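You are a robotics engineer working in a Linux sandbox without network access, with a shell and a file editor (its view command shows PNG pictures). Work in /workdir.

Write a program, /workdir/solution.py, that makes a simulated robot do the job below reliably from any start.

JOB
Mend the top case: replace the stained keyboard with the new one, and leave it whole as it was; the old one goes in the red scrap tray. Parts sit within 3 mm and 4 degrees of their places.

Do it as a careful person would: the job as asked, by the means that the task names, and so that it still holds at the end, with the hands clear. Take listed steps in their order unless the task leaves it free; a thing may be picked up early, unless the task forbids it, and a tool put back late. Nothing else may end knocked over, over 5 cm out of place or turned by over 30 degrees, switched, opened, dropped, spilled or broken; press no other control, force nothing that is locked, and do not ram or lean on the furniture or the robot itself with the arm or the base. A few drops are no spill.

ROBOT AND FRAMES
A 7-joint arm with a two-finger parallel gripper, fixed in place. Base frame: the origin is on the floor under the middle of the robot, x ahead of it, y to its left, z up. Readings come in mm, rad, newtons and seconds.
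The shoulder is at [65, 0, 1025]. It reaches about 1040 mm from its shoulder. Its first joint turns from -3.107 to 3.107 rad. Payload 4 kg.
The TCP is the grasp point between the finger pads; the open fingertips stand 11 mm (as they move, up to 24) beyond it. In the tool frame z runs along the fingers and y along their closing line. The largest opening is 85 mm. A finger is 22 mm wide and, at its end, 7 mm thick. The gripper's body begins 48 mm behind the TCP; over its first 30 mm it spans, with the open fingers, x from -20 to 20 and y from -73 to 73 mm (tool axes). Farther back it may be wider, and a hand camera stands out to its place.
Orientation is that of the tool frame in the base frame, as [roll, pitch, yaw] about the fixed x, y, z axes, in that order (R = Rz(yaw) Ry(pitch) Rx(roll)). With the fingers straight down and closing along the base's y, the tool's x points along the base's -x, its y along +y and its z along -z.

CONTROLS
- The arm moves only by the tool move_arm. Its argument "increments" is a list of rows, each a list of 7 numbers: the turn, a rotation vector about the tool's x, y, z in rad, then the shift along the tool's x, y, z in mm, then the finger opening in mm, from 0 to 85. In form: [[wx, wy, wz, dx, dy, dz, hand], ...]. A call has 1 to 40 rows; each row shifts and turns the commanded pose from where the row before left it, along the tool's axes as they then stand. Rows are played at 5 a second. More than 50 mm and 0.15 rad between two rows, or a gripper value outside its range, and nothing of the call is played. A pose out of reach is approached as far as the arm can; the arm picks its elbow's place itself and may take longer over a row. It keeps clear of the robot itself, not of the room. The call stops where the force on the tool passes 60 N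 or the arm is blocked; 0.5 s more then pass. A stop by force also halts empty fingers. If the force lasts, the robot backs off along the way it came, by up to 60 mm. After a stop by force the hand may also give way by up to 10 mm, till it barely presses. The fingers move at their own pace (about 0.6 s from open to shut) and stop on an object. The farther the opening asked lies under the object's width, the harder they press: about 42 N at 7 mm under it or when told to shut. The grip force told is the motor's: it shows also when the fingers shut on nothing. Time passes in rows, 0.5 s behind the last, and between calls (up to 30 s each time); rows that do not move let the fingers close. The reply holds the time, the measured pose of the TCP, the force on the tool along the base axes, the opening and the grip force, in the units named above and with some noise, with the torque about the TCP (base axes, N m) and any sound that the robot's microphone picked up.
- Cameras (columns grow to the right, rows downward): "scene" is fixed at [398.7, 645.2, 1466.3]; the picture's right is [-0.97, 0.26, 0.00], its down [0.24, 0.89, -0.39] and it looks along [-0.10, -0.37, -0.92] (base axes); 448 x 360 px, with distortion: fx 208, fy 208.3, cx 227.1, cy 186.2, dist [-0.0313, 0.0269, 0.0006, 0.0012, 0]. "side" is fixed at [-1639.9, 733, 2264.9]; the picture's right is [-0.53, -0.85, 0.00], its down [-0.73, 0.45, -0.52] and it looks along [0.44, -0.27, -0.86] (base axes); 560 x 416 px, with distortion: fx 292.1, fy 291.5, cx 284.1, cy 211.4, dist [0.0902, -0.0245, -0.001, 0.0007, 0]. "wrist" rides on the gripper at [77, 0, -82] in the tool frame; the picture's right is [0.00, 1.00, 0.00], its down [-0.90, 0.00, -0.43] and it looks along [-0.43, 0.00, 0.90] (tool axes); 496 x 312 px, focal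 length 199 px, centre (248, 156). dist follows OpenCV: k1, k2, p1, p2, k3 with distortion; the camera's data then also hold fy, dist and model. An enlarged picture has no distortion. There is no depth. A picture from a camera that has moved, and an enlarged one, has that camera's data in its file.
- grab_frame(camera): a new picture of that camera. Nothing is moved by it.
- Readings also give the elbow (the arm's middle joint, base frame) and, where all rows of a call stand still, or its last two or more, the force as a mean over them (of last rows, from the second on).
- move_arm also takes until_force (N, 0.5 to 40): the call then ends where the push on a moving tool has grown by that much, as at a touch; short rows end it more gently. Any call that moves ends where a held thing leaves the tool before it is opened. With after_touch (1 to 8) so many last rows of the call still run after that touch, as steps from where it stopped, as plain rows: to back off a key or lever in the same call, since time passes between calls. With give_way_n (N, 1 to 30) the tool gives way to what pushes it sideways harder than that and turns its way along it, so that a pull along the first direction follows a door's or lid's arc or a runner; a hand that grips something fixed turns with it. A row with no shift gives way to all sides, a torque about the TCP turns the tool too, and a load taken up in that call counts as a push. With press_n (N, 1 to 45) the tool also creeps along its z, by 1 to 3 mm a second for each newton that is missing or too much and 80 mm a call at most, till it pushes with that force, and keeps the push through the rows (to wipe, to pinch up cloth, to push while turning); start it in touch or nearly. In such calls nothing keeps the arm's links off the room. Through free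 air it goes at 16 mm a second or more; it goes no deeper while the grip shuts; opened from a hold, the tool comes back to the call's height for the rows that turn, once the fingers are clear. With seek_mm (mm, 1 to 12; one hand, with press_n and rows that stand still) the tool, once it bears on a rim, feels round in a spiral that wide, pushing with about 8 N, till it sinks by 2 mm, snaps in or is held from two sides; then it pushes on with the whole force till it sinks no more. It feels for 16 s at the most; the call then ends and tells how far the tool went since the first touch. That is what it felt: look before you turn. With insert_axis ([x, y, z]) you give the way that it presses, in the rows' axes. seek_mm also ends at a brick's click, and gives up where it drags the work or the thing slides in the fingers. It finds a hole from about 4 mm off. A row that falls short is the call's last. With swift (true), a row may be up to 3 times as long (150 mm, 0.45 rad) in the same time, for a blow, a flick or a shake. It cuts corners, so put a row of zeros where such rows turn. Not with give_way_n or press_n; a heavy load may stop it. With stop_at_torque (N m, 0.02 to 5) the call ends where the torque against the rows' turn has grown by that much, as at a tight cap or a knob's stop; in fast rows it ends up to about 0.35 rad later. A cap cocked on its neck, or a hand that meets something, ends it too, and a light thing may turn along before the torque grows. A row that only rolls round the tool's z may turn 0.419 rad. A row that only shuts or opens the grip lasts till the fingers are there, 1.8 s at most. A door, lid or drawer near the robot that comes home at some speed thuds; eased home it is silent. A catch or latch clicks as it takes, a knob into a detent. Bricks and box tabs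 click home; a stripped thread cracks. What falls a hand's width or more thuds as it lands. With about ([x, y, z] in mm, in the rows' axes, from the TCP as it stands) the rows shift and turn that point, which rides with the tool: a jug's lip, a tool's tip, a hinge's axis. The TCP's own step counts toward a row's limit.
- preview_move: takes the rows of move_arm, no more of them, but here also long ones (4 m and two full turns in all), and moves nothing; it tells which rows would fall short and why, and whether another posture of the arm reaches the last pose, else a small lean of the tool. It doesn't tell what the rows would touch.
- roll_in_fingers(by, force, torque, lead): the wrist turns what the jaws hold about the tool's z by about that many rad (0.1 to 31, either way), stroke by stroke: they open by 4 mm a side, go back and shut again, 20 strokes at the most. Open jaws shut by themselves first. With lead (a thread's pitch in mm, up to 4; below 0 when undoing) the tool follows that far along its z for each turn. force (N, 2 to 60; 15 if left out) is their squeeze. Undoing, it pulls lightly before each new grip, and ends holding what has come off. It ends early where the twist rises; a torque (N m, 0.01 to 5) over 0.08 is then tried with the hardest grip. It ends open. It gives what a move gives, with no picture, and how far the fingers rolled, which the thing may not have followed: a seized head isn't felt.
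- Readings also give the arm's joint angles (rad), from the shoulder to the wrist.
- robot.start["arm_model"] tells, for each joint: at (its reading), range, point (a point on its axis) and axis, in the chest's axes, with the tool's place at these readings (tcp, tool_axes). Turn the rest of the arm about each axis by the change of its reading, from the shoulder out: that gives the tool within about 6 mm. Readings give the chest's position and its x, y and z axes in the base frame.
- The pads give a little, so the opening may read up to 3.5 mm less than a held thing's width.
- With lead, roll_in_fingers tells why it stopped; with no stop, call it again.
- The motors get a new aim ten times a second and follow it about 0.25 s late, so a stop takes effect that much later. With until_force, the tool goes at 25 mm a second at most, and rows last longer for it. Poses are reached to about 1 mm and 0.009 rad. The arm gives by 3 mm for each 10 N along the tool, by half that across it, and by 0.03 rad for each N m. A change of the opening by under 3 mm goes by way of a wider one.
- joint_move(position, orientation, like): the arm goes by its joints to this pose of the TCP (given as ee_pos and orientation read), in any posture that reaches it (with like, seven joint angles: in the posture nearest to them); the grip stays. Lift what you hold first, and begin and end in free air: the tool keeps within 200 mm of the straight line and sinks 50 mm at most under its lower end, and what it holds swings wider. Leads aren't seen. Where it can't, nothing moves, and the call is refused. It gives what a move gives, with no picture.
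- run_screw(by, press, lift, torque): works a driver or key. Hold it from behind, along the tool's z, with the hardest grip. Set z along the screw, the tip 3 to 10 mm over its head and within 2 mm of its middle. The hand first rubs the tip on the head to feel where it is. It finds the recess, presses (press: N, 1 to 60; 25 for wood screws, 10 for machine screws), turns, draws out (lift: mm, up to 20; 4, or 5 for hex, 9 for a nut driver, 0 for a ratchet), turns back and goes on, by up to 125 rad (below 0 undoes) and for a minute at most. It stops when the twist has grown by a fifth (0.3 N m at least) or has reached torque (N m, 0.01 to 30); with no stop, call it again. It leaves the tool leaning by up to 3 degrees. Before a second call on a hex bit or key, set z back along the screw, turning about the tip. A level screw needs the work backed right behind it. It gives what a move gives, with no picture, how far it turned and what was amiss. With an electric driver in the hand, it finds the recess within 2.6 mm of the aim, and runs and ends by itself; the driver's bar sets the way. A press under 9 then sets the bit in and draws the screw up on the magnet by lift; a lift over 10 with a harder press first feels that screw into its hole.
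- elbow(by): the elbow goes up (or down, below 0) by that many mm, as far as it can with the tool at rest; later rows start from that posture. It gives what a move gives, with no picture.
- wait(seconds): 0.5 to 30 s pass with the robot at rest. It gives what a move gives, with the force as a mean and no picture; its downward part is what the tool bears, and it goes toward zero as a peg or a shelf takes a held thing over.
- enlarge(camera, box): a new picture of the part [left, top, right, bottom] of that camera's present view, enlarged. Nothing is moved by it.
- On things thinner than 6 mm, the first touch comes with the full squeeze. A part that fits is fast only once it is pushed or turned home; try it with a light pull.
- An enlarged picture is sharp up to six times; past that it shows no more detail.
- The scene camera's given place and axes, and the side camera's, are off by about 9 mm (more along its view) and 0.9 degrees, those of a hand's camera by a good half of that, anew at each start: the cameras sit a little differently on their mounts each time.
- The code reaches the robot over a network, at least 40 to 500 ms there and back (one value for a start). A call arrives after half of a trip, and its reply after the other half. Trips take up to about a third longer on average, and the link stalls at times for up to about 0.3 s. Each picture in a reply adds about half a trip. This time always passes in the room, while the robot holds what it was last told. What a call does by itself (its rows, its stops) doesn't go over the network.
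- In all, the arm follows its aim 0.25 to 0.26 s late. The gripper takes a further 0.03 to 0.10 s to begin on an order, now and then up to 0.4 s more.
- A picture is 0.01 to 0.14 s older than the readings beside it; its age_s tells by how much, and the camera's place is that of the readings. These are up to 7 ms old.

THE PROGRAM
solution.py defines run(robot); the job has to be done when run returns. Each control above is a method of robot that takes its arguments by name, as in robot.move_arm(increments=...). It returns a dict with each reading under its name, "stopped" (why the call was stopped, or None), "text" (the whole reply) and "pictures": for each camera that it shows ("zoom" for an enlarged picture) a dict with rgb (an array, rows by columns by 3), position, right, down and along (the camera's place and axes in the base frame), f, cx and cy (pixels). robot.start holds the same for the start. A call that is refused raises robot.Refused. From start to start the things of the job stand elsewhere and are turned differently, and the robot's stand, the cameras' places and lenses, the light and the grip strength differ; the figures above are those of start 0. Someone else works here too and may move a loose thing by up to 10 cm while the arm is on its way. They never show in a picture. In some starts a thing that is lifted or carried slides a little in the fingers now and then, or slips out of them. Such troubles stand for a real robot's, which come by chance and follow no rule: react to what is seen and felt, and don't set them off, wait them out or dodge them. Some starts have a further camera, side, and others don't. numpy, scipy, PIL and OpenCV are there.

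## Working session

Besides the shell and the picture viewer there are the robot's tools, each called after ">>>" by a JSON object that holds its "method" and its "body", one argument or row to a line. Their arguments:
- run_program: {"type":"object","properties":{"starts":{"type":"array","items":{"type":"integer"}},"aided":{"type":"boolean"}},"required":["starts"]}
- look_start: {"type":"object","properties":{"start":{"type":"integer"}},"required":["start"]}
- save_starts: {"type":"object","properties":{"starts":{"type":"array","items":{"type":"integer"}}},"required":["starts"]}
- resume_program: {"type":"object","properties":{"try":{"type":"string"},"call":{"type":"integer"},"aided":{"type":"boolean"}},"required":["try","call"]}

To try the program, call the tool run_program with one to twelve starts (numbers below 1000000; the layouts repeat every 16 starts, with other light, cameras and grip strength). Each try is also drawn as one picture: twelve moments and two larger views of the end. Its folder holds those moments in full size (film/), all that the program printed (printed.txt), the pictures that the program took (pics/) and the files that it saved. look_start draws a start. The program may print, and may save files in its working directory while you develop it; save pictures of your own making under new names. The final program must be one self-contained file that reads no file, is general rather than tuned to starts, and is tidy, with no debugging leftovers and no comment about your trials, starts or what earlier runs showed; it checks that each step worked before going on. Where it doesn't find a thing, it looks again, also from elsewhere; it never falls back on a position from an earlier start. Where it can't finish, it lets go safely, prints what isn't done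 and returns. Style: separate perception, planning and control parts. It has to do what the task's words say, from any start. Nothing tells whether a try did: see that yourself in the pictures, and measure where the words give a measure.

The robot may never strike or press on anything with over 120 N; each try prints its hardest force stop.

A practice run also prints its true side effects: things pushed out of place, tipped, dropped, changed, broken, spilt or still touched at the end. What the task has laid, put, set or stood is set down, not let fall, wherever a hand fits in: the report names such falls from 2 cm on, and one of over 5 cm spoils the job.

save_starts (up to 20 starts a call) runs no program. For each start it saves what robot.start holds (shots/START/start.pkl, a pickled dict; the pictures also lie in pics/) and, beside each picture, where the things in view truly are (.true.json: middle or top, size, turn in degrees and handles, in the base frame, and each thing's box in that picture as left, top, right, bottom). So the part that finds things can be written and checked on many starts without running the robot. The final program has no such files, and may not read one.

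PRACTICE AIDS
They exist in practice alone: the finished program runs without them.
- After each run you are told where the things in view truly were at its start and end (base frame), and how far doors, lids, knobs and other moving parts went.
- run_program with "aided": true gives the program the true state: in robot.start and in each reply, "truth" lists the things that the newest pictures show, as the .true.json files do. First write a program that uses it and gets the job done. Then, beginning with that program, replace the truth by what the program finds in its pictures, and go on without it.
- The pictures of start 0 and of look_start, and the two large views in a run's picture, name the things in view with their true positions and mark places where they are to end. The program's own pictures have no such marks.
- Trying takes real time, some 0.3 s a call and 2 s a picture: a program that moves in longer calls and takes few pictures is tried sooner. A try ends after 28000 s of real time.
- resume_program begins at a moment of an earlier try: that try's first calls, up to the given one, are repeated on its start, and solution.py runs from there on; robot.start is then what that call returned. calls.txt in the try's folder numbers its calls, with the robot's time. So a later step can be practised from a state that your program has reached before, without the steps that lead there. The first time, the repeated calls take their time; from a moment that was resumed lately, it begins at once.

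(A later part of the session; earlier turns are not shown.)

```bash
cd /workdir && sed -n 420,880p solution.py
```

```text
                    np.clip((size[0] / 2 - x) / scale + 0.5, 0, 1))


def edge_stamp(edge, scale):
    reach = int(np.abs(edge[:, 0, :2]).max() / scale) + 12
    stamp = np.zeros((2 * reach + 1, 2 * reach + 1, 2), np.float32)
    for middle, half, outward in edge:
        ends = [tuple(int(c) for c in np.round(16 * (p[:2] / scale + reach)))
                for p in (middle - half, middle + half)]
        angle = 2 * np.arctan2(outward[1], outward[0])
        cv2.line(stamp, *ends, (np.cos(angle), np.sin(angle)), 1, cv2.LINE_8, 4)
    return blur(stamp, 0.8)


def best_matches(field, stamp, scale, yaws):
    """For each yaw, the score and the pose in the field's plane where the stamp fits best."""
    field, stamp = np.float32(field), np.float32(stamp)
    height, width = stamp.shape[:2]
    reach = int(np.hypot(height, width) / 2)
    padded = cv2.copyMakeBorder(field, reach, reach, reach, reach, cv2.BORDER_CONSTANT)
    matches = []
    for yaw in yaws:
        warp = cv2.getRotationMatrix2D(((width - 1) / 2, (height - 1) / 2), -np.degrees(yaw), 1)
        warp[:, 2] += reach - (width - 1) / 2, reach - (height - 1) / 2
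        turned = cv2.warpAffine(stamp, warp, (2 * reach + 1, 2 * reach + 1))
        if stamp.ndim == 3:
            turned = turned @ np.float32(flat(yaw=2 * yaw)[:2, :2].T)
        _, score, _, (column, row) = cv2.minMaxLoc(cv2.matchTemplate(padded, turned, cv2.TM_CCORR))
        matches.append((score, flat((column - (field.shape[1] - 1) / 2) * scale,
                                    (row - (field.shape[0] - 1) / 2) * scale, 0, yaw)))
    return sorted(matches, key=lambda match: -match[0])


def find_tinted(view, plane, extent, scale, tint, stamp):
    """Score from 0 to 1 and rough pose of a strongly coloured shape that is alike end for end."""
    field = tint_field(*view.plan(plane, extent, scale), tint)
    score, place = best_matches(field, stamp, scale, np.radians(np.arange(0, 180, 2)))[0]
    return score / np.maximum(stamp, 0).sum(), plane @ place


def rim_stamp(size, width, scale):
    outer = np.add(size, 60)
    rim = (box_stamp(np.add(size, 4), scale, outer)
           - box_stamp(np.subtract(size, 2 * width), scale, outer))
    return blur(rim, 4 / scale)


def find_holder(view, plane, extent, scale):
    """Score and rough pose of the holder, by its blue rim."""
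    rim = rim_stamp(HOLDER_SIZE, 13, scale)
    return find_tinted(view, plane, extent, scale, BLUE, rim - 0.5 * rim.mean())


def case_in(holder, views):
    """Pose of the case, whose green board tells which way round it lies in the holder."""
    def greenness(case):
        patches = [view.plan(case @ flat(*TRACKPAD_BOARD), (70, 30), 5) for view in views]
        return sum(tint_field(colours, shown, GREEN).sum() for colours, shown in patches)

    return max((holder @ flat(yaw=yaw) @ inv(flat(*HOLDER_MIDDLE)) for yaw in (0, np.pi)),
               key=greenness)


def find_tray(view, plane):
    """Pose of the tray's rim, which lies in the given plane."""
    outside = 1 - box_stamp(np.add(TRAY_SIZE, 8), 4, np.add(TRAY_SIZE, 60))
    stamp = rim_stamp(TRAY_SIZE, 16, 4) - 0.5 * outside
    score, pose = find_tinted(view, plane, (800, 800), 4, RED, stamp)
    if score < 0.3:
        return None
    fit = fit_pose([view], pose, lambda v, p, span: edge_marks(v, p, TRAY_EDGE, span, END_OF_RED),
                   (14, 7, 3), np.array([0.001, 0.001, 0.1, 20, 20, 1.5]))
    seen = edge_marks(view, fit.pose, TRAY_EDGE, 3, END_OF_RED).points
    ends_seen = (np.abs(seen[:, 0]) > TRAY_SIZE[0] / 2 - 1).sum() >= 4
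    return Fit(fit.pose, fit.support * ends_seen)


def is_plain(view, pose, size):
    """True if the picture shows this patch, and no edge in it."""
    colours, shown = view.plan(pose, size, 2)
    slope = norm(np.concatenate(gradients(colours), 2), axis=2)
    return shown.mean() > 0.97 and (slope[shown] > 16).mean() < 0.004


class SheetLook:
    """Recognises a sheet metal part by its outline and its holes."""

    def __init__(self, shape):
        self.shape = shape
        self.outline = box_edge(shape.size, piece=min(16, shape.size[1] / 5))
        self.scale = 2.0 if shape.size[0] > 200 else 1.2
        rib = box_edge((shape.handle_size[0], HANDLE_WIDTH), (*shape.handle, 0))
        self.stamp = edge_stamp(np.vstack([self.outline, shape.holes, rib]), self.scale)

    def candidates(self, view, plane, extent, turn):
        found = []
        for height in (0, 14):
            layer = raised(plane, height)
            field = edge_field(*view.plan(layer, extent, self.scale))
            step = 4 * self.scale / self.shape.size[0]
            matches = best_matches(field, self.stamp, self.scale, np.arange(-turn, turn, step))
            found += [(score, layer @ place) for score, place in matches[:2]]
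        return [pose for _, pose in sorted(found, key=lambda match: -match[0])]

    def measure(self, view, pose, span):
        radius = norm(self.shape.holes[0, 1]) * 6
        outer = edge_marks(view, pose, self.outline, span, END_OF_FACE)
        holes = edge_marks(view, pose, self.shape.holes, min(span, radius), END_OF_FACE)
        return Marks(view, *(np.concatenate(pair) for pair in zip(outer[1:4], holes[1:4])),
                     outer.tried + holes.tried)

    def fit(self, views, guess, slack, spans):
        fit = fit_pose(views, guess, self.measure, spans, slack)
        holes = [edge_marks(view, fit.pose, self.shape.holes, 1.5, END_OF_FACE) for view in views]
        agree = sum((np.abs(misfit(marks, fit.pose)) < 1).sum() for marks in holes)
        return Fit(fit.pose, min(fit.support, 1.3 * agree / max(sum(m.tried for m in holes), 1)))


class KeyboardLook:
    """Recognises keyboards by the pattern on their backs, learnt from the one in the case."""

    PATCH = 11

    def __init__(self, view, pose):
        size = np.subtract(KEYBOARD.size, 4)
        self.pattern = relief_field(*view.plan(pose, size, 1), 1)
        self.stamp = relief_field(*view.plan(pose, size, 2), 2)
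        self.middle = (np.array(self.pattern.shape[::-1]) - 1) // 2
        spots = [(x, y) for x in range(-140, 141, 20) for y in range(-44, 45, 22)]
        self.spots = np.array([s for s in spots if norm(np.subtract(s, KEYBOARD.handle)) > 26
                               and self.patch(s).std() > 0.4], int).reshape(-1, 2)

    def patch(self, spot):
        return window(self.pattern, self.middle + spot, self.PATCH)

    def candidates(self, view, plane, extent, turn):
        found = []
        for height in (0, 10, 20):
            layer = raised(plane, height)
            field = relief_field(*view.plan(layer, extent, 2), 2)
            score, place = best_matches(field, self.stamp, 2, np.arange(-turn, turn, 0.025))[0]
            found.append((score, layer @ place))
        return [pose for _, pose in sorted(found, key=lambda match: -match[0])]

    def measure(self, view, pose, span):
        span = int(np.ceil(span)) + 1
        colours, shown = view.plan(pose, 2 * (self.middle + span), 1)
        field = relief_field(colours, shown, 1)
        points, seen, tried = [], [], 0
        for spot in self.spots:
            at = self.middle + span + spot
            if not window(shown, at, self.PATCH).all():
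                continue
            tried += 1
            scores = cv2.matchTemplate(window(field, at, self.PATCH + span), self.patch(spot),
                                       cv2.TM_CCOEFF_NORMED)
            _, best, _, (i, j) = cv2.minMaxLoc(scores)
            if best > 0.55 and 0 < i < 2 * span and 0 < j < 2 * span:
                points.append([*spot, 0])
                seen.append([spot[0] + i - span + peak_offset(*scores[j, i - 1:i + 2]),
                             spot[1] + j - span + peak_offset(*scores[j - 1:j + 2, i]), 0])
        points, seen = (np.array(a + a, float).reshape(-1, 3) for a in (points, seen))
        along = np.repeat([[1.0, 0, 0], [0, 1, 0]], len(points) // 2, 0)
        return Marks(view, points, sight_planes(view, pose, seen, along, along[:, [1, 0, 2]]),
                     view.grain(apply(pose, points)), 2 * tried)

    def fit(self, views, guess, slack, spans):
        """The pattern nearly repeats along a row, so a partial fit is tried some keys off too."""
        fits = [fit_pose(views, guess, self.measure, spans, slack)]
        if 0.3 < fits[0].support < 0.98:
            shifted = [fits[0].pose @ flat(keys * KEY_PITCH) for keys in range(-6, 7) if keys]
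            fits += [fit_pose(views, pose, self.measure, spans, slack) for pose in shifted]
        return max(fits, key=lambda fit: fit.support)


def recognise(look, view, expected, bench):
    """Fit of a part in a picture: where it is expected, or else anywhere round there."""
    fits = [look.fit([view], expected, LYING, (5, 2.5, 1.5))]
    if fits[0].support < 0.9:
        fits += [look.fit([view], guess, LYING, (5, 2.5, 1.5))
                 for guess in look.candidates(view, level(expected, bench + 4), (600, 450), np.pi)]
    return max(fits, key=lambda fit: fit.support)


def cap_outline(eye):
    """Edge model of an upright cap as it is seen from a point of its own frame."""
    radius, half = CAP_RADIUS - CAP_ROUNDING, CAP_HEIGHT / 2 - CAP_ROUNDING
    pieces = []
    for end in (1, -1):
        rim = round_edge(radius, (0, 0, end * half), 20)
        pieces.append(rim[(rim[:, 2] @ eye > radius) != (end * eye[2] > half)])
    aside = norm(eye[:2])
    if aside > 0.4 * abs(eye[2]):
        for sign in (1, -1):
            angle = np.arctan2(eye[1], eye[0]) + sign * np.arccos(radius / aside)
            x, y = radius * np.cos(angle), radius * np.sin(angle)
            pieces.append(line_edge((x, y, -half), (x, y, half), 3 * norm(eye) / aside))
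    edge = np.vstack(pieces)
    outward = unit(np.cross(edge[:, 0] - eye, edge[:, 1]))
    edge[:, 2] = outward * np.sign(np.sum(outward * edge[:, 0], 1, keepdims=True))
    edge[:, 0] += CAP_ROUNDING * edge[:, 2]
    return edge


def fit_cap(views, guess, stance=UPRIGHT, height_slack=0.2):
    lying = stance == LYING_DOWN
    body = twist([0, np.pi / 2 * lying, 0, 0, 0, 0])

    def measure(view, pose, span):
        edge = cap_outline(apply(inv(pose @ body), view.pose[:3, 3]))
        return edge_marks(view, pose, edge @ body[:3, :3].T, span, END_OF_HUE)

    slack = np.array([1e-3, 1e-3, 0.5 if lying else 1e-3, 5, 5, height_slack])
    fit = max((fit_pose(views, guess, measure, spans, slack) for spans in ((4, 2, 0.8), (2, 0.8))),
              key=lambda fit: fit.support)
    return Fit(level(fit.pose, fit.pose[2, 3]), fit.support)


def identify_cap(views, guess):
    """Fit and stance of a cap of which no more than the rough place is known."""
    def joint_fit(stance, yaw):
        pose = fit_cap(views, guess @ flat(yaw=yaw), stance, 6).pose
        singles = [fit_cap([view], pose, stance) for view in views]
        support = np.mean([single.support * (apart(single.pose, pose) < 1.3) for single in singles])
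        return Fit(pose, support), stance

    trials = [(UPRIGHT, 0)] + [(LYING_DOWN, yaw) for yaw in np.arange(6) * np.pi / 6]
    fit, stance = max((joint_fit(*trial) for trial in trials), key=lambda found: found[0].support)
    if stance == UPRIGHT:
        top = views[-1].plan(raised(fit.pose, CAP_HEIGHT / 2), (8, 8), 0.5)[0].mean(2)
        if top[6:11, 6:11].mean() < 0.8 * np.median(top[[0, -1]]):
            stance = UPSIDE_DOWN
    return fit, stance


def could_hold_cap(case, pose):
    """False where a cap would be sunk in the case or the bench, as a flat look-alike seems."""
    place = (inv(case) @ pose)[:3, 3]
    inside = (2 * np.abs(place - WALL_MIDDLE)[:2] < WALL_SIZE).all()
    return place[2] > (CASE_FLOOR if inside else BENCH) + 2


def ivory_spots(colours):
    """From 0 to 1 for each pixel, 1 mm wide: how much it is like the middle of a cap."""
    colours = np.log(np.maximum(colours, 0) + 20)
    inside, around = blur(colours, 2.0), blur(colours, 0.8)
    contrasts = np.array([inside - ndimage.shift(around, (8.5 * np.sin(a), 8.5 * np.cos(a), 0),
                                                 order=1, mode='nearest')
                          for a in np.arange(12) * np.pi / 6])
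    warmth = contrasts[..., 1] - contrasts[..., 2]
    change = np.tanh(np.hypot(contrasts.mean(3), 3 * warmth) / 0.5)
    roughness = np.sqrt(np.maximum(blur(colours ** 2, 1.5) - blur(colours, 1.5) ** 2, 0)).mean(2)
    red, green, blue = np.moveaxis(inside, 2, 0)
    ivory = (red > blue + 0.02) & (np.abs(red - green - 0.05) < 0.15) & (green > np.log(90))
    glaring = blur(colours.min(2), 1) > np.log(255)
    return blur(np.sort(change, 0)[:6].mean(0) * np.exp(-3 * roughness), 1) * (ivory | glaring)


def cap_candidates(view, plane, extent):
    """Scores and places of cap-like spots in a plane, with or without a hole; the best first."""
    colours, shown = view.plan(plane, extent, 1)
    filled = cv2.morphologyEx(colours, cv2.MORPH_CLOSE,
                              cv2.getStructuringElement(cv2.MORPH_ELLIPSE, (9, 9)))
    score = np.maximum(ivory_spots(colours), 0.8 * ivory_spots(filled))
    score *= ndimage.binary_erosion(shown, iterations=4)
    peaks = np.argwhere((score == ndimage.maximum_filter(score, 13)) & (score > 0.12))
    middle = np.array(score.shape) // 2
    found = [(score[tuple(peak)], plane @ flat(*(peak - middle)[::-1])) for peak in peaks]
    return sorted(found, key=lambda spot: -spot[0])


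def shows_cap(view, pose):
    return any(score > 0.35 and apart(spot, pose) < 4
               for score, spot in cap_candidates(view, raised(pose, CAP_HEIGHT / 2), (36, 36)))


# ======================================================================================
# Planning
# ======================================================================================

CARRY_LEVEL = 31.0         # underside of a carried part, in the case's frame
TRAVEL_LEVEL = 45.0        # empty fingertips, in the case's frame
TIP_GAP = 1.5              # between the tips of gripping fingers and the face under them
LANE_Y, LANE_X = -45.0, 200.0    # where long parts are turned, clear of what stands behind

PROBE_SPOT = flat(-80, -10, PLATE_TOP, np.pi / 2)
PALM_REST = flat(0, -95, CASE_FLOOR)
RIGHTING_SPOT = flat(-56, -88, CASE_FLOOR + CAP_HEIGHT / 2)
TIPPING_LEAN, TIPPING_TURN = -0.6, 1.1     # a cap that is turned this far tips on to its next side
CAP_SEARCH_SPOTS = [flat(x, y, CASE_FLOOR) for x, y in
                    [(-100, -90), (100, -90), (120, 30), (-120, 30), (0, -200),
                     (260, -120), (260, 60), (-260, 60), (-260, -120), (0, 130)]]
BRACKET_SPOT = flat(104, -123, CASE_FLOOR + BRACKET.thickness, np.pi)
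PLATE_SPOTS = [flat(x, y, BENCH + PLATE.thickness, yaw) for x, y, yaw in
               [(0, -224, 0), (40, -224, 0), (-40, -224, 0), (80, -224, 0), (-80, -224, 0),
                (520, -90, np.pi / 2), (570, -90, np.pi / 2), (-470, -224, 0)]]
BESIDE_CASE = [flat(x, 0, BENCH + KEYBOARD.thickness, np.pi / 2) for x in (-300, 300)]
SCAN_BEARINGS = [1.2, 0.6, 0.0, -0.6, -1.2]
SEARCH_SPOTS = [flat(x, y, BENCH, yaw) for x, y, yaw in
                [(0, -30, 0), (0, -220, 0), (-300, 0, np.pi / 2), (300, 0, np.pi / 2),
                 (-440, -60, np.pi / 2), (440, -60, np.pi / 2), (-300, -200, 0), (300, -200, 0)]]

# Camera places over the case: x, y, heading, height and the tool's lean.
CALIBRATION_VIEWS = [(0, -10, np.pi / 2, 280, 0.44), (-60, -40, np.pi, 280, 0.35),
                     (-120, 20, np.pi / 2, 180, 0.44), (0, 80, np.pi / 2, 250, 0.0),
                     (120, 20, np.pi / 2, 180, 0.44), (60, -40, 0, 280, 0.35)]


def tool_down(heading, lean=0.0):
    """Fingers down with the camera on the side of heading; lean tips them toward that side."""
    return flat(yaw=heading) @ twist([np.pi, 0, 0, 0, 0, 0]) @ twist([0, lean, 0, 0, 0, 0])


class Reach:
    """Which tool poses suit the arm."""

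    def __init__(self, start):
        model = start['arm_model']
        shoulder, elbow, wrist = (np.array(model['point'][i]) for i in (1, 3, 5))
        self.shoulder = shoulder + start['chest position']
        self.upper_arm, self.forearm = norm(elbow - shoulder), norm(wrist - elbow)
        self.hand_length = norm(np.array(model['tcp']) - wrist)
        self.nearest, self.farthest = 250.0, self.upper_arm + self.forearm - 10

    def bearing(self, pose):
        return np.arctan2(*(pose[:3, 3] - self.shoulder)[1::-1])

    def wind(self, tool):
        """About the angle of the last joint: zero with the camera on the far side."""
        return wrap(yaw_of(tool) - self.bearing(tool))

    def strain(self, tool, least_bend=0.2):
        """By how much the wrist is out of its range, or the shoulder or the wrist too straight.

        A joint that passes through its straight position can leave the arm in a mirrored
        posture, from which the next joints run into their ends.
        """
        span = tool[:3, 3] - self.hand_length * tool[:3, 2] - self.shoulder
        length = np.clip(norm(span), self.nearest, self.farthest)

        def bend(direction, link, other):
            return (np.arccos(unit(span) @ direction)
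                    - np.arccos((length ** 2 + link ** 2 - other ** 2) / (2 * length * link)))

        straightest = min(bend([0, 0, 1], self.upper_arm, self.forearm),
                          bend(tool[:3, 2], self.forearm, self.upper_arm))
        return abs(norm(span) - length) + length * max(least_bend - straightest, 0)

    def allows(self, tool):
        return self.strain(tool, 0) == 0 and abs(self.wind(tool)) < 2.6


def viewpoint(reach, hand, target, heading, height, lean=0.3):
    """Tool pose that puts the camera over a point, or as nearly as the arm allows."""
    tool = tool_down(heading, lean)
    tool[:3, 3] = [0, 0, height] - tool[:3, :3] @ hand.in_tool()[:3, 3]
    bearing = reach.bearing(flat(*target))
    axis = np.array([np.sin(bearing), -np.cos(bearing), 0])
    options = [flat(*target) @ twist([*axis * angle, 0, 0, 0]) @ tool
               for angle in sorted(np.arange(-0.7, 0.7, 0.05), key=abs)]
    return min(options, key=reach.strain)


def scan_pose(reach, bearing, height):
    return flat(*reach.shoulder[:2], height, bearing) @ flat(520) @ tool_down(0, 0.4)


def side_heading(reach, pose):
    """The direction across a part's length that suits the wrist best."""
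    ways = yaw_of(pose) + np.pi / 2, yaw_of(pose) - np.pi / 2
    return min(ways, key=lambda heading: abs(wrap(heading - reach.bearing(pose))))


def handle_grasp(shape, heading, lean):
    """Tool pose in a part's frame, with the fingertips just clear of its face."""
    clearance = TIP_GAP + FINGER_WIDTH / 2 * abs(np.sin(lean))
    return flat(*shape.handle, clearance) @ tool_down(heading, lean) @ flat(z=-FINGER_REACH)


def choose_grasp(reach, shape, source, goals):
    """The most upright grasp that works at the source and at one of the goals."""
    options = []
    for lean in np.arange(-0.2, 1.05, 0.05):
        for heading in (0, np.pi):
            grasp = handle_grasp(shape, heading, round(lean, 2))
            for goal in goals:
                tools = [raised(pose @ grasp, by) for pose in (source, goal) for by in (0, 45)]
                if all(reach.allows(tool) for tool in tools):
                    winds = [reach.wind(tool) for tool in tools]
                    cost = 20 * abs(lean) + np.ptp(winds) + 0.3 * np.abs(winds).max()
                    options.append((cost, grasp, goal))
    return min(options, key=lambda option: option[0])[1:] if options else None


def cap_grasp(lean=0.0, gap=2.0):
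    """Tool pose in a cap's frame, with the fingertips gap above its foot."""
    clearance = gap + FINGER_WIDTH / 2 * abs(np.sin(lean))
    tips = flat(6 * np.sin(lean), 0, clearance - CAP_HEIGHT / 2)
    return tips @ tool_down(0, lean) @ flat(z=-FINGER_REACH)


def roomy_grips(case, cap, stance, neighbours):
    """Turns and shifts of the grasp in a cap's frame, by the room they leave the open fingers."""
    if stance == LYING_DOWN:
        turns = np.arange(4) * np.pi / 2
    else:
        turns = yaw_of(case) - yaw_of(cap) + np.radians(np.arange(0, 181, 30))
    fingers = corners((FINGER_WIDTH, READY_OPENING + 14))

    def merit(grip):
        in_case = inv(case) @ cap @ grip
        tips = apply(in_case, fingers)
        to_wall = (np.divide(WALL_SIZE, 2) - np.abs(tips - WALL_MIDDLE)[:, :2]).min()
        to_bay = (np.abs(tips[:, :2]) - np.divide(PLATE.size, 2)).max(1).min() - 2
        to_caps = [(np.abs(inv(cap @ grip) @ other)[:2, 3] - fingers.max(0)[:2]).max() - CAP_RADIUS
                   for other in neighbours]
        needs_depth = stance == LYING_DOWN and abs(grip[0, 0]) > 0.5
        steps = np.clip([to_wall, to_bay], -10, 0).sum() * (0.5 if needs_depth else 0.2)
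        return min([2, *to_caps]) + steps + in_case[1, 0] - 0.3 * norm(grip[:2, 3])

    grips = [flat(yaw=turn) @ flat(shift) for turn in turns for shift in (0, -6, 6)]
    return sorted(grips, key=merit, reverse=True)


def righting_place(reach, case):
    """Where a fallen cap is tipped over. Tipping it sideways keeps the wrist from flipping."""
    spot = case @ RIGHTING_SPOT
    return flat(*spot[:3, 3], reach.bearing(spot) - np.pi / 2)


def route(case, shape, source, goal):
    """Level poses of a part on its way from over the source to over the goal."""
    source, goal = inv(case) @ source, inv(case) @ goal
    z = max(CARRY_LEVEL + shape.thickness, source[2, 3] + 8)
    way = [level(source, z), level(goal, z)]
    if shape.size[0] > 200 and abs(wrap(yaw_of(goal) - yaw_of(source))) > 0.3:
        ends = []
        for pose in way:
            along = pose[:3, 0] if abs(pose[1, 0]) > 0.7 else np.array([0, 1.0, 0])
            drawn = flat(*along * min(LANE_Y - pose[1, 3], 0) / along[1]) @ pose
            ends.append([pose, drawn, flat(np.clip(drawn[0, 3], -LANE_X, LANE_X),
                                           LANE_Y, z, yaw_of(pose))])
        way = ends[0] + ends[1][::-1]
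    kept = [a for a, b in zip(way, way[1:]) if offset(shape, a, b) > 12] + way[-1:]
    return [case @ pose for pose in kept]


def offset(shape, pose, other):
    """The farthest that a corner of a part lies apart in two poses."""
    return norm(apply(pose, corners(shape.size)) - apply(other, corners(shape.size)), axis=1).max()


def cap_spot(pin):
    """Where a cap waits: on the floor of the palm rest, in front of its pin."""
    x = np.sign(pin[0]) * (108 if pin[1] < 0 else 146)
    return flat(x, -82, CASE_FLOOR + CAP_HEIGHT / 2, np.pi / 2)


# ======================================================================================
# Control
# ======================================================================================
```

```bash
cd /workdir && sed -n 880,1300p solution.py
```

```text
# ======================================================================================

class Slipped(Exception):
    """The thing in the hand has left it."""


class Arm:
    """Moves the tool between poses, guards its touches and takes its pictures."""

    def __init__(self, robot):
        self.robot = robot
        self.reply = robot.start
        self.reach = Reach(robot.start)
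        self.opening = min(robot.start['width'], 85.0)
        self.holding = False
        self.sounds = ''
        self.hand = HandCamera(inv(self.pose) @ camera_pose(robot.start['pictures']['wrist']))
        self.mounts = [self.hand.mount]

    @property
    def pose(self):
        return frame(Rotation.from_euler('xyz', self.reply['orientation']).as_matrix(),
                     self.reply['ee_pos'])

    def play(self, rows, **guard):
        """Plays rows of turn and shift; returns why they were stopped, or None."""
        rows = [[*map(float, row), float(self.opening)] for row in rows]
        for first in range(0, len(rows), 40):
            self.reply = self.robot.move_arm(increments=rows[first:first + 40], **guard)
            self.sounds += ''.join(line for line in self.reply['text'].splitlines()
                                   if line.startswith('heard'))
            stop = self.reply['stopped'] or ''
            if self.holding and (self.reply['width'] < HANDLE_WIDTH / 2 or 'left the tool' in stop):
                self.holding = False
                raise Slipped('a thing has slipped out of the fingers')
            if stop:
                return stop
        return None

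    def rows_to(self, goal, step, turn_step, eased):
        """A straight way to the goal that turns the way round which the last joint allows."""
        start, joint = self.pose, self.reply['joint angles'][6]
        wind = joint + wrap(self.reach.wind(start) - joint)
        turn = (self.reach.wind(goal) - wind
                + wrap(self.reach.bearing(goal) - self.reach.bearing(start)))
        lean = untwist(inv(flat(yaw=turn) @ start) @ goal)[:3]
        shift = goal[:3, 3] - start[:3, 3]
        count = max(norm(shift) / step, (abs(turn) + norm(lean)) / turn_step, 1e-3)
        shares = np.linspace(0, 1, int(np.ceil(count * (np.pi / 2 if eased else 1))) + 1)
        if eased:
            shares = (1 - np.cos(np.pi * shares)) / 2
        poses = [frame((flat(yaw=s * turn) @ start @ twist([*s * lean, 0, 0, 0]))[:3, :3],
                       start[:3, 3] + s * shift) for s in shares]
        return [untwist(inv(a) @ b) for a, b in zip(poses, poses[1:])]

    def error(self, goal):
        change = untwist(inv(self.pose) @ goal)
        return norm(change[3:]), norm(change[:3])

    def move(self, goal, opening=None):
        """Goes to a pose through free air; if it meets something, it tries once more higher up."""
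        if opening is not None:
            self.opening = opening
        pace = (25, 0.1) if self.holding else (45, 0.14)
        has_bumped = False
        for _ in range(3):
            if self.play(self.rows_to(goal, *pace, eased=True) + [np.zeros(6)]):
                if has_bumped:
                    raise Unfinished('the arm has met something on its way')
                self.feel([0, 0, 20], 30)
                goal, has_bumped = raised(goal, 20), True
            distance, angle = self.error(goal)
            if distance < 5 and angle < 0.03:
                return True
        return False

    def trim(self, goal, within=0.75):
        """Corrects the pose until it is as close to the goal as the arm's steps allow."""
        for _ in range(5):
            change = untwist(inv(self.pose) @ goal)
            askew = np.abs(change[:3]) > 0.0052
            if norm(change[3:5]) <= within and abs(change[5]) <= 1 and not askew.any():
                return
            change[:3] *= askew
            change *= 1 if norm(change[3:]) > 2 else 0.7
            self.play(self.rows_to(self.pose @ twist(change), 10, 0.05, False) + [np.zeros(6)])

    def feel(self, shift, force, step=2.0):
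        """Shifts the tool until the push on it has grown by force; True if it has."""
        goal = flat(*shift) @ self.pose
        return self.play(self.rows_to(goal, step, 0.05, False), until_force=force) is not None

    def press(self, force, rows=4):
        self.play([np.zeros(6)] * rows, press_n=force)

    def touch(self, depth, force=3.0):
        """Comes to rest on what lies within depth under the tool; False if nothing does."""
        if not self.feel([0, 0, -depth], force, 1.5):
            return False
        self.press(force)
        return True

    def seek(self):
        """Feels round for the holes or the recess that the held thing is to sink into."""
        self.play([np.zeros(6)] * 2, press_n=8, seek_mm=4)

    def grip(self):
        """Shuts the fingers; True if they hold something as wide as a handle."""
        self.opening = 0.0
        self.play([np.zeros(6)] * 2)
        self.holding = abs(self.reply['width'] - HANDLE_WIDTH) < 2.5
        return self.holding

    def release(self):
        """Opens the fingers in two stages, so that the thing stays where it stands."""
        self.holding = False
        for self.opening in (HANDLE_WIDTH + 4, READY_OPENING - 4):
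            self.play([np.zeros(6)])

    def view(self, picture):
        """The pose readings are coarser than the camera's, so the mount is their running mean."""
        self.mounts.append(inv(self.pose) @ camera_pose(picture))
        first = self.mounts[0]
        self.hand.mount = first @ twist(np.mean([untwist(inv(first) @ m) for m in self.mounts], 0))
        return View(picture, self.hand, self.reply['width'])

    def look(self):
        return self.view(self.robot.grab_frame(camera='wrist')['pictures']['wrist'])

    def look_closely(self, point):
        """An enlarged picture round a point."""
        whole = self.robot.start['pictures']['wrist']
        here = View(whole, self.hand)
        here.given = self.pose @ self.hand.mount
        size = np.array(whole['rgb'].shape[1::-1])
        corner = np.clip(here.pixels(np.array(point)) - size / 12, 0, size * 5 / 6)
        box = [int(c) for c in (*corner, *(corner + size / 6))]
        return self.view(self.robot.enlarge(camera='wrist', box=box)['pictures']['zoom'])


# ======================================================================================
# Control: getting about over the bench, and finding things on it
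# ======================================================================================

ATTEMPTS = 6


class Bench:
    """Where the case and the tray are, and the ways of the empty hand over them."""

    def __init__(self, arm):
        self.arm, self.reach = arm, arm.reach
        self.case = self.tray = None

    def tip_level(self, tool):
        """Height of the fingertips' lowest corner in the case's frame."""
        tips = corners((FINGER_WIDTH, 0)) + [0, 0, FINGER_REACH]
        return apply(inv(self.case) @ tool, tips)[:, 2].min()

    def rise(self):
        lack = TRAVEL_LEVEL - self.tip_level(self.arm.pose)
        if lack > 3:
            self.arm.move(raised(self.arm.pose, lack))

    def fly(self, goal, opening=0.0):
        """Takes the empty hand to a pose, over everything that lies on the bench."""
        self.rise()
        lack = max(TRAVEL_LEVEL - self.tip_level(goal), 0)
        self.arm.move(raised(goal, lack), opening)
        if lack > 3:
            self.arm.move(goal)

    def look_from_above(self, point, heading, height, lean=0.3):
        self.fly(viewpoint(self.reach, self.arm.hand, point, heading, height, lean))
        return self.arm.look()

    def overview(self, pose, height=280):
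        return self.look_from_above(pose[:3, 3], side_heading(self.reach, pose), height)

    def search_spots(self, expected, spots=SEARCH_SPOTS):
        spots = [self.case @ spot for spot in spots]
        return [expected] + sorted(spots, key=lambda spot: apart(spot, expected))

    def find_case(self):
        """Finds the case roughly: in the first pictures, or else by looking round from up high."""
        arm, start = self.arm, self.arm.robot.start
        plane = flat(*self.reach.shoulder[:2], USUAL_BENCH_HEIGHT - BENCH)
        height = arm.pose[2, 3]
        for bearing in [None, *SCAN_BEARINGS]:
            if bearing is None:
                views = [View(start['pictures'][camera]) for camera in ('scene', 'wrist')]
            else:
                arm.move(scan_pose(self.reach, bearing, height), 0.0)
                views = [arm.look()]
            score, holder = max((find_holder(view, plane, (1900, 1900), 6) for view in views),
                                key=lambda found: found[0])
            if score < 0.2:
                continue
            heading = side_heading(self.reach, holder)
            aloft, above = (viewpoint(self.reach, arm.hand, holder[:3, 3], heading, rise)
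                            for rise in (max(height + 100 - holder[2, 3], 320), 320))
            arm.move(aloft, 0.0)
            arm.move(above)
            views.append(arm.look())
            score, holder = find_holder(views[-1], holder, (700, 700), 3)
            if score > 0.25:
                return case_in(holder, views)
            arm.move(aloft)
        raise Unfinished('the case was not found')

    def survey(self):
        """Calibrates the hand camera on the holder, and measures the case's height by touch."""
        arm = self.arm
        self.case = self.find_case()
        spots = apply(self.case, corners(np.subtract(HOLDER_SIZE, 20)) + HOLDER_MIDDLE)
        whole, close = [], []
        for x, y, heading, height, lean in CALIBRATION_VIEWS:
            whole.append(self.look_from_above(apply(self.case, [x, y, 0]),
                                              yaw_of(self.case) + heading, height, lean))
            close += [arm.look_closely(spot) for spot in spots[whole[-1].sample(spots)[1]]]
        self.case = calibrate(whole, self.case, arm.hand, (20, 12, 6, 3, 2), 20).pose
        self.fly(self.case @ raised(PROBE_SPOT, 12) @ tool_down(0) @ flat(z=-FINGER_REACH))
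        if not arm.touch(22):
            raise Unfinished('the plate was not felt where it was seen')
        self.case = raised(self.case, self.tip_level(arm.pose) - PLATE_TOP)
        self.case, support = calibrate(close, self.case, arm.hand, (4, 2, 1), 0.01)
        if support < 0.5:
            raise Unfinished('the holder could not be measured')

    def locate_tray(self):
        rim = self.case[2, 3] + BENCH + TRAY_HEIGHT
        expected = self.case @ BESIDE_CASE[1] if self.tray is None else self.tray
        for spot in self.search_spots(expected):
            for _ in range(3):
                fit = find_tray(self.overview(spot, 300), level(spot, rim))
                if fit is None:
                    break
                if fit.support > 0.6 and apart(fit.pose, spot) < 40:
                    self.tray = fit.pose
                    return
                spot = fit.pose
        raise Unfinished('the scrap tray was not found')


# ======================================================================================
# Control: flat parts
# ======================================================================================

class Part:
    """A flat part: where it was last known to be, and how it is found and moved."""

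    def __init__(self, bench, name, shape, look, pose=None):
        self.bench, self.arm = bench, bench.arm
        self.name, self.shape, self.look = name, shape, look
        self.seat = bench.case @ shape.seat
        self.pose, self.seated = (self.seat, True) if pose is None else (pose, False)
        self.in_tool = self.twin = None

    def locate(self):
        """Looks for the part where it is expected, then round about."""
        bench = self.bench
        height = 280 if self.shape.size[0] > 200 else 190
        for spot in bench.search_spots(self.pose):
            for _ in range(3):
                view = bench.overview(spot, height)
                if self.twin:
                    view.left_out.append((self.twin.pose, self.shape.size))
                fit = recognise(self.look, view, spot, bench.case[2, 3] + BENCH)
                if fit.support < 0.45:
                    break
                if fit.support > 0.7 and offset(self.shape, fit.pose, spot) < 30:
                    self.pose = fit.pose
                    return
                spot = fit.pose
        raise Unfinished(f'the {self.name} was not found')

    def lies_at(self, goal, tolerance):
        self.locate()
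        turn = yaw_of(inv(goal) @ self.pose)
        return apart(self.pose, goal) < tolerance and abs(turn) < tolerance / 70

    def pick(self, grasp):
        """Grips the part by its handle and lifts it; False if that fails."""
        arm = self.arm
        self.bench.fly(raised(self.pose @ grasp, 35), READY_OPENING)
        if not self.seated:
            fit = self.look.fit([arm.look()], self.pose, SHIFTED, (4, 2, 1.5))
            if fit.support < 0.5 or apart(fit.pose, self.pose) > 10:
                return False
            self.pose = fit.pose
        arm.trim(raised(self.pose @ grasp, 24), 1.2)
        if arm.feel([0, 0, -19], 4, 4) or not arm.touch(14):
            return False
        self.pose = raised(self.pose, arm.pose[2, 3] + TIP_GAP - (self.pose @ grasp)[2, 3])
        arm.trim(self.pose @ grasp)
        if not arm.grip():
            return False
        self.in_tool = inv(grasp)
        underside = self.pose[2, 3] - self.shape.thickness - self.bench.case[2, 3]
        lift = max(CARRY_LEVEL - underside, 14)
        if arm.feel([0, 0, 12], 15) or arm.feel([0, 0, lift - 12], 15, 4):
            arm.touch(lift)
            return False
        return True

    def gauge(self):
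        """Measures anew how the part sits in the fingers, where the picture shows it."""
        view = self.arm.look()
        firm, loose = (self.look.fit([view], view.tool @ self.in_tool, slack, (6, 3, 1.5))
                       for slack in (GRIPPED, SLID))
        has_slid = loose.support > firm.support and offset(self.shape, firm.pose, loose.pose) > 3
        fit = loose if has_slid else firm
        if fit.support > 0.5:
            self.in_tool = inv(view.tool) @ fit.pose

    def carry(self, source, goal):
        for pose in route(self.bench.case, self.shape, source, goal):
            self.gauge()
            self.arm.move(pose @ inv(self.in_tool))

    def lower(self, goal):
        """Lowers the held part until it rests; returns how far above the goal that is."""
        arm = self.arm
        self.gauge()

        def height():
            return (arm.pose @ self.in_tool)[2, 3] - goal[2, 3]

        arm.trim(raised(goal, height()) @ inv(self.in_tool), 1.2)
        if not arm.feel([0, 0, 13 - height()], 4, 3):
            arm.trim(raised(goal, 13) @ inv(self.in_tool))
            arm.feel([0, 0, -height() - 5], 4)
            if height() > 0.7 and apart(goal, self.seat) < 3:
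                arm.seek()
        return height()

    def shift(self, goals):
        """One attempt to lower the part at one of the goals; else it goes back where it was."""
        choice = choose_grasp(self.arm.reach, self.shape, self.pose, goals)
        if choice is None:
            raise Unfinished(f'the {self.name} is out of reach')
        grasp, goal = choice
        if not self.pick(grasp):
            return False
        self.carry(self.pose, goal)
        for _ in range(3):
            height = self.lower(goal)
            if height < 2.5:
                self.pose = goal
                return True
            self.arm.feel([0, 0, 24 - height], 20, 3)
        self.carry(goal, self.pose)
        self.lower(self.pose)
        return False

    def transfer(self, places, arrived):
        """Brings the part to one of the poses that places() gives, until arrived() says so."""
        for _ in range(ATTEMPTS):
            goals = places()
            if not self.seated:
                self.locate()
            try:
                is_down = self.shift(goals)
            except Slipped:
                print(f'The {self.name} has slipped out of the fingers.')
                self.pose, is_down = raised(self.arm.pose @ self.in_tool, -20), False
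            self.arm.release()
            self.seated = False
            if is_down and arrived():
                return
        raise Unfinished(f'the {self.name} could not be put in its place')

    def park(self, goal):
        self.transfer(lambda: [goal], lambda: self.lies_at(goal, 8))

    def is_seated(self):
        """With the open fingers astride the handle: feels the height, then sees the place."""
        if self.arm.feel([0, 0, 4], 10) or not self.arm.touch(20):
            return False
        height = self.bench.tip_level(self.arm.pose) - self.shape.seat[2, 3]
        return height < 1 and self.lies_at(self.seat, 2.5)

    def fit(self):
        self.transfer(lambda: [self.seat], self.is_seated)
        self.pose, self.seated = self.seat, True


# ======================================================================================
# Control: caps
# ======================================================================================

class Cap:
    """A cap: where it was last known to be, and how it is found and moved."""

    def __init__(self, bench, name, family):
        self.bench, self.arm = bench, bench.arm
        self.name, self.family = name, family
        self.seat = bench.case @ flat(*CAP_SEATS[name], np.pi / 2)
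        self.spot = bench.case @ cap_spot(CAP_SEATS[name])
        self.pose, self.stance, self.seated = self.seat, UPRIGHT, True
        self.in_tool = None
        self.misses = 0

    def neighbours(self):
        return [other.pose for other in self.family if other is not self]

    def examine(self, glance, guess):
        """Looks closely from two more sides; a stray cap that is there is taken to be this one."""
        views = [glance]
        for turn in (-0.9, 0.9):
            above = flat(*guess[:2, 3], self.spot[2, 3] + 50, self.arm.reach.bearing(guess) + turn)
            self.bench.fly(above @ cap_grasp(), READY_OPENING)
            views.append(self.arm.look_closely(guess[:3, 3]))
        fit, stance = identify_cap(views, guess)
        if (fit.support < 0.58 or not could_hold_cap(self.bench.case, fit.pose)
                or any(apart(fit.pose, other) < 8 for other in self.neighbours())):
            return False
        self.seated = self.seated and stance == UPRIGHT and apart(fit.pose, self.seat) < 2
        self.pose, self.stance = self.seat if self.seated else fit.pose, stance
        return True
```

```bash
cd /workdir && sed -n 1300,1580p solution.py; cat dev/x7.py; cat dev/brief.sh
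```

```text
    def locate(self):
        """Looks for the cap where it was last known to be, then all over the case and round it."""
        bench = self.bench
        height = bench.case[2, 3] + CASE_FLOOR + CAP_HEIGHT

        def promise(candidate):
            score, place = candidate
            return score + 0.25 * (apart(place, self.pose) < 20)

        for turn, least in ((0, 0.55), (0.7, 0.45)):
            heading, ruled_out = yaw_of(self.seat) + turn, self.neighbours()
            for spot in bench.search_spots(self.pose, CAP_SEARCH_SPOTS):
                plane = flat(*spot[:2, 3], height, heading)
                view = bench.look_from_above(plane[:3, 3], heading, 170)
                found = sorted(cap_candidates(view, plane, (180, 260)), key=promise, reverse=True)
                guesses = [raised(guess, -CAP_HEIGHT / 2) for _, guess in found
                           if all(apart(guess, other) > 9 for other in ruled_out)][:4]
                glances = [self.arm.look_closely(guess[:3, 3]) for guess in guesses]
                for glance, guess in zip(glances, guesses):
                    fit, _ = identify_cap([glance], guess)
                    if fit.support >= least and self.examine(glance, fit.pose):
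                        return
                ruled_out += guesses
        raise Unfinished(f'the {self.name} was not found')

    def measure(self, least):
        """Refines the pose from an enlarged picture; False if the cap is not seen there."""
        fit = fit_cap([self.arm.look_closely(self.pose[:3, 3])], self.pose, self.stance)
        if fit.support >= least:
            self.pose = level(fit.pose, self.pose[2, 3])
        return fit.support >= least

    def is_seen_on_pin(self):
        return self.measure(0.65) and apart(self.pose, self.seat) < 2

    def hover(self, grasp):
        self.bench.fly(raised(self.pose @ grasp, 32), READY_OPENING)

    def take(self, grasp):
        """Grips the cap and draws it up; False if that fails."""
        arm = self.arm
        self.hover(grasp)
        if self.seated and self.is_seen_on_pin():
            self.seat = self.pose
        if not self.seated and not self.measure(0.45):
            return False
        arm.trim(raised(self.pose @ grasp, 14))
        if not arm.feel([0, 0, -14], 4, 3):
            arm.trim(self.pose @ grasp)
        depth = CAP_HEIGHT / 2 - apply(inv(self.pose) @ arm.pose, [0, 0, FINGER_REACH])[2]
        if depth < 2.5 or not arm.grip():
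            self.misses += 1
            return False
        self.in_tool, self.seated, self.misses = inv(arm.pose) @ self.pose, False, 0
        self.in_tool[1, 3] = 0
        if arm.feel([0, 0, 14], 35):
            raise Unfinished(f'the {self.name} does not come off')
        return True

    def lower(self, goal):
        """Carries the held cap over the pins and lowers it at the goal until it touches."""
        arm = self.arm
        z = self.bench.case[2, 3] + PIN_TOP + CAP_HEIGHT / 2 + 7
        arm.move(level(self.pose, z) @ inv(self.in_tool))
        arm.move(level(goal, z) @ inv(self.in_tool))
        arm.trim(raised(goal, 12) @ inv(self.in_tool))
        arm.feel([0, 0, -17], 3, 1.5)
        self.pose = goal

    def bring(self, goal):
        """Takes the cap, in another way after each miss, and lowers it at the goal."""
        grips = roomy_grips(self.bench.case, self.pose, self.stance, self.neighbours())
        grip = flat() if self.seated else grips[self.misses % len(grips)]
        if self.stance != LYING_DOWN:
            self.pose, grip = self.pose @ flat(yaw=yaw_of(grip)), flat(yaw=-yaw_of(grip)) @ grip
        elif abs(wrap(yaw_of(goal @ grip) - self.arm.reach.bearing(goal))) > 2:
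            goal = goal @ flat(yaw=np.pi)
        if not self.take(grip @ cap_grasp(0, 2 if self.stance == UPRIGHT else 0.6)):
            return False
        self.lower(goal)
        return True

    def tip_over(self):
        """Turns a fallen cap on to its next side, always the same way round and on a free spot."""
        place = righting_place(self.arm.reach, self.bench.case)
        askew = wrap(2 * (yaw_of(self.pose) - yaw_of(place))) / 2 * (self.stance == LYING_DOWN)
        if apart(self.pose, place) > 16 or abs(askew) > 0.25:
            self.bring(place)
            return
        self.pose = flat(*self.pose[:3, 3], yaw_of(place) + askew)
        if self.take(cap_grasp(TIPPING_LEAN, 0.6)):
            tipped = raised(self.pose, 14) @ twist([0, -TIPPING_TURN, 0, 0, 0, 0])
            self.arm.move(tipped @ inv(self.in_tool))
            self.arm.feel([0, 0, -18], 3, 1.5)

    def press_home(self):
        """Pushes the cap on to its pin; the snap tells that it has caught."""
        arm = self.arm

        def height():
            return (arm.pose @ self.in_tool)[2, 3] - self.seat[2, 3]

        arm.sounds = ''
        if not self.bring(self.seat):
            return
        for goal in (self.seat, self.seat, self.spot):
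            if height() > 4:
                arm.seek()
            if height() < 6:
                arm.press(20, 8)
                arm.press(3)
            if 'snap' in arm.sounds:
                self.seated = True
                return
            arm.feel([0, 0, 14 - height()], 35)
            self.lower(goal)

    def attempt(self, action):
        try:
            action()
        except Slipped:
            print(f'The {self.name} has slipped out of the fingers.')
            self.pose = self.arm.pose @ self.in_tool
        self.arm.release()

    def is_parked(self):
        return self.stance == UPRIGHT and apart(self.pose, self.spot) < 6

    def park(self):
        """Stands the cap upright on its spot, however it lies now, and sees that it is there."""
        for _ in range(2 * ATTEMPTS):
            if self.is_parked():
                return
            self.attempt(self.tip_over if self.stance != UPRIGHT else lambda: self.bring(self.spot))
            self.bench.rise()
            if not (self.is_parked() and self.measure(0.65)):
                self.locate()
        raise Unfinished(f'the {self.name} could not be stood on its spot')

    def fit(self):
        for _ in range(ATTEMPTS):
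            self.attempt(self.press_home)
            if self.seated:
                return
            self.locate()
            self.park()
        raise Unfinished(f'the {self.name} did not snap home')

    def confirm(self):
        """Sees that the cap is still on its pin, and fits it again if it is not."""
        self.hover(cap_grasp())
        if not self.is_seen_on_pin():
            self.locate()
        if not self.seated:
            self.park()
            self.fit()


# ======================================================================================
# The job
# ======================================================================================

class Job:
    def __init__(self, robot):
        self.arm = Arm(robot)
        self.bench = Bench(self.arm)
        self.plate = self.bracket = self.old = self.new = None
        self.caps = []

    def find_the_case(self):
        bench = self.bench
        bench.survey()
        self.plate = Part(bench, 'plate', PLATE, SheetLook(PLATE))
        self.bracket = Part(bench, 'bracket', BRACKET, SheetLook(BRACKET))
        self.caps += [Cap(bench, name, self.caps) for name in CAP_SEATS]

    def tidy(self):
        """Puts back what has left its waiting place on the palm rest, so that it is in no way."""
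        bench = self.bench
        waiting = [cap for cap in self.caps if not cap.seated]
        if not waiting:
            return
        view = bench.overview(bench.case @ PALM_REST, 230)
        for cap in waiting:
            if not shows_cap(view, cap.pose):
                cap.locate()
                cap.park()
        if not self.bracket.seated:
            spot = bench.case @ BRACKET_SPOT
            seen = self.bracket.look.fit([view], spot, SHIFTED, (5, 2.5, 1.5)).support > 0.6
            if not seen and not self.bracket.lies_at(spot, 8):
                self.bracket.park(spot)

    def remove_the_caps(self):
        for cap in self.caps:
            cap.park()
            self.tidy()

    def remove_the_bracket(self):
        self.bracket.park(self.bench.case @ BRACKET_SPOT)

    def remove_the_plate(self):
        for spot in PLATE_SPOTS:
            goal = self.bench.case @ spot
            patch = goal @ flat(y=13), (PLATE.size[0] + 10, 70)
            if (choose_grasp(self.arm.reach, PLATE, self.plate.pose, [goal])
                    and is_plain(self.bench.overview(goal), *patch)):
                self.plate.park(goal)
                return
        raise Unfinished('there is no free place for the plate')

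    def tray_places(self):
        self.bench.locate_tray()
        depth = TRAY_FLOOR + KEYBOARD.thickness - TRAY_HEIGHT
        return [self.bench.tray @ flat(z=depth, yaw=yaw) for yaw in (0, np.pi)]

    def is_scrapped(self):
        places = self.tray_places()
        self.old.locate()
        return min(offset(KEYBOARD, self.old.pose, place) for place in places) < 20

    def scrap_the_old_keyboard(self):
        bench = self.bench
        seat = bench.case @ KEYBOARD.seat
        look = KeyboardLook(bench.overview(seat, 230), seat)
        self.old = Part(bench, 'stained keyboard', KEYBOARD, look)
        self.new = Part(bench, 'new keyboard', KEYBOARD, look, bench.case @ BESIDE_CASE[0])
        self.old.twin, self.new.twin = self.new, self.old
        self.new.locate()
        self.old.transfer(self.tray_places, self.is_scrapped)

    def fit_the_new_keyboard(self):
        self.tidy()
        self.new.fit()

    def refit_the_plate(self):
        self.tidy()
        self.plate.fit()

    def refit_the_bracket(self):
        self.bracket.fit()

    def refit_the_caps(self):
        self.tidy()
        for cap in reversed(self.caps):
            cap.fit()

    def check_the_result(self):
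        for cap in self.caps:
            cap.confirm()
        if not self.is_scrapped():
            self.old.transfer(self.tray_places, self.is_scrapped)
        self.bench.overview(self.bench.case)

    def let_go(self):
        """Sets down whatever is held, right where it is, and takes the hand away."""
        arm = self.arm
        try:
            if arm.holding:
                arm.feel([0, 0, -90], 4)
        except Slipped:
            pass
        arm.release()
        arm.feel([0, 0, 80], 15, 5)


def run(robot):
    job = Job(robot)
    steps = [job.find_the_case, job.remove_the_caps, job.remove_the_bracket, job.remove_the_plate,
             job.scrap_the_old_keyboard, job.fit_the_new_keyboard, job.refit_the_plate,
             job.refit_the_bracket, job.refit_the_caps, job.check_the_result]
    for number, step in enumerate(steps):
        try:
            step()
        except (Unfinished, Slipped, robot.Refused) as trouble:
            left = ', '.join(later.__name__.replace('_', ' ') for later in steps[number:])
            print(f'Stopped, because {trouble}. Not done: {left}.')
            job.let_go()
            return
    print('The keyboard is replaced.')

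# ---- dev only: lets go of the carried thing now and then, to test the recovery
_play = Arm.play
_F = dict(rng=None, left=4, last=-99)
def _faulty(self, rows, **guard):
    if _F['rng'] is None: _F['rng'] = np.random.default_rng(int(np.asarray(self.robot.start['pictures']['wrist']['rgb'], float).sum()))
    rng = _F['rng']
    long = sum(norm(r[3:5]) for r in rows) > 25
    import inspect
    callers = [f.function for f in inspect.stack(0)]
    p = P_CAP if 'bring' in callers else P_PART if 'carry' in callers else 0
    if self.holding and not guard and long and 'tip_over' not in callers and _F['left'] and _S['calls'] > _F['last'] + 45 and rng.random() < p:
        k = int(rng.integers(1, max(2, min(len(rows), 38) - 2)))
        rr = [[*map(float, r), 0.0 if i < k else 22.0] for i, r in enumerate(rows[:k + 2])]
        self.reply = self.robot.move_arm(increments=rr)
        self.holding = False; _F['left'] -= 1; _F['last'] = _S['calls']
        print('INJECTED at', _incase(self.pose))
        raise Slipped('injected')
    return _play(self, rows, **guard)
Arm.play = _faulty
P_CAP, P_PART = 0.2, 0.25
#!/bin/sh
# brief.sh dir : log without the routine guarded calls
f=/workdir/runs/$1/log.txt; [ -f $f ] || f=/workdir/runs/$1/printed.txt
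grep -v "^      #" $f | sed "s/ \+/ /g; s/stained keyboard/old/; s/new keyboard/new/; s/\[{'name.*//" | cut -c1-175
```

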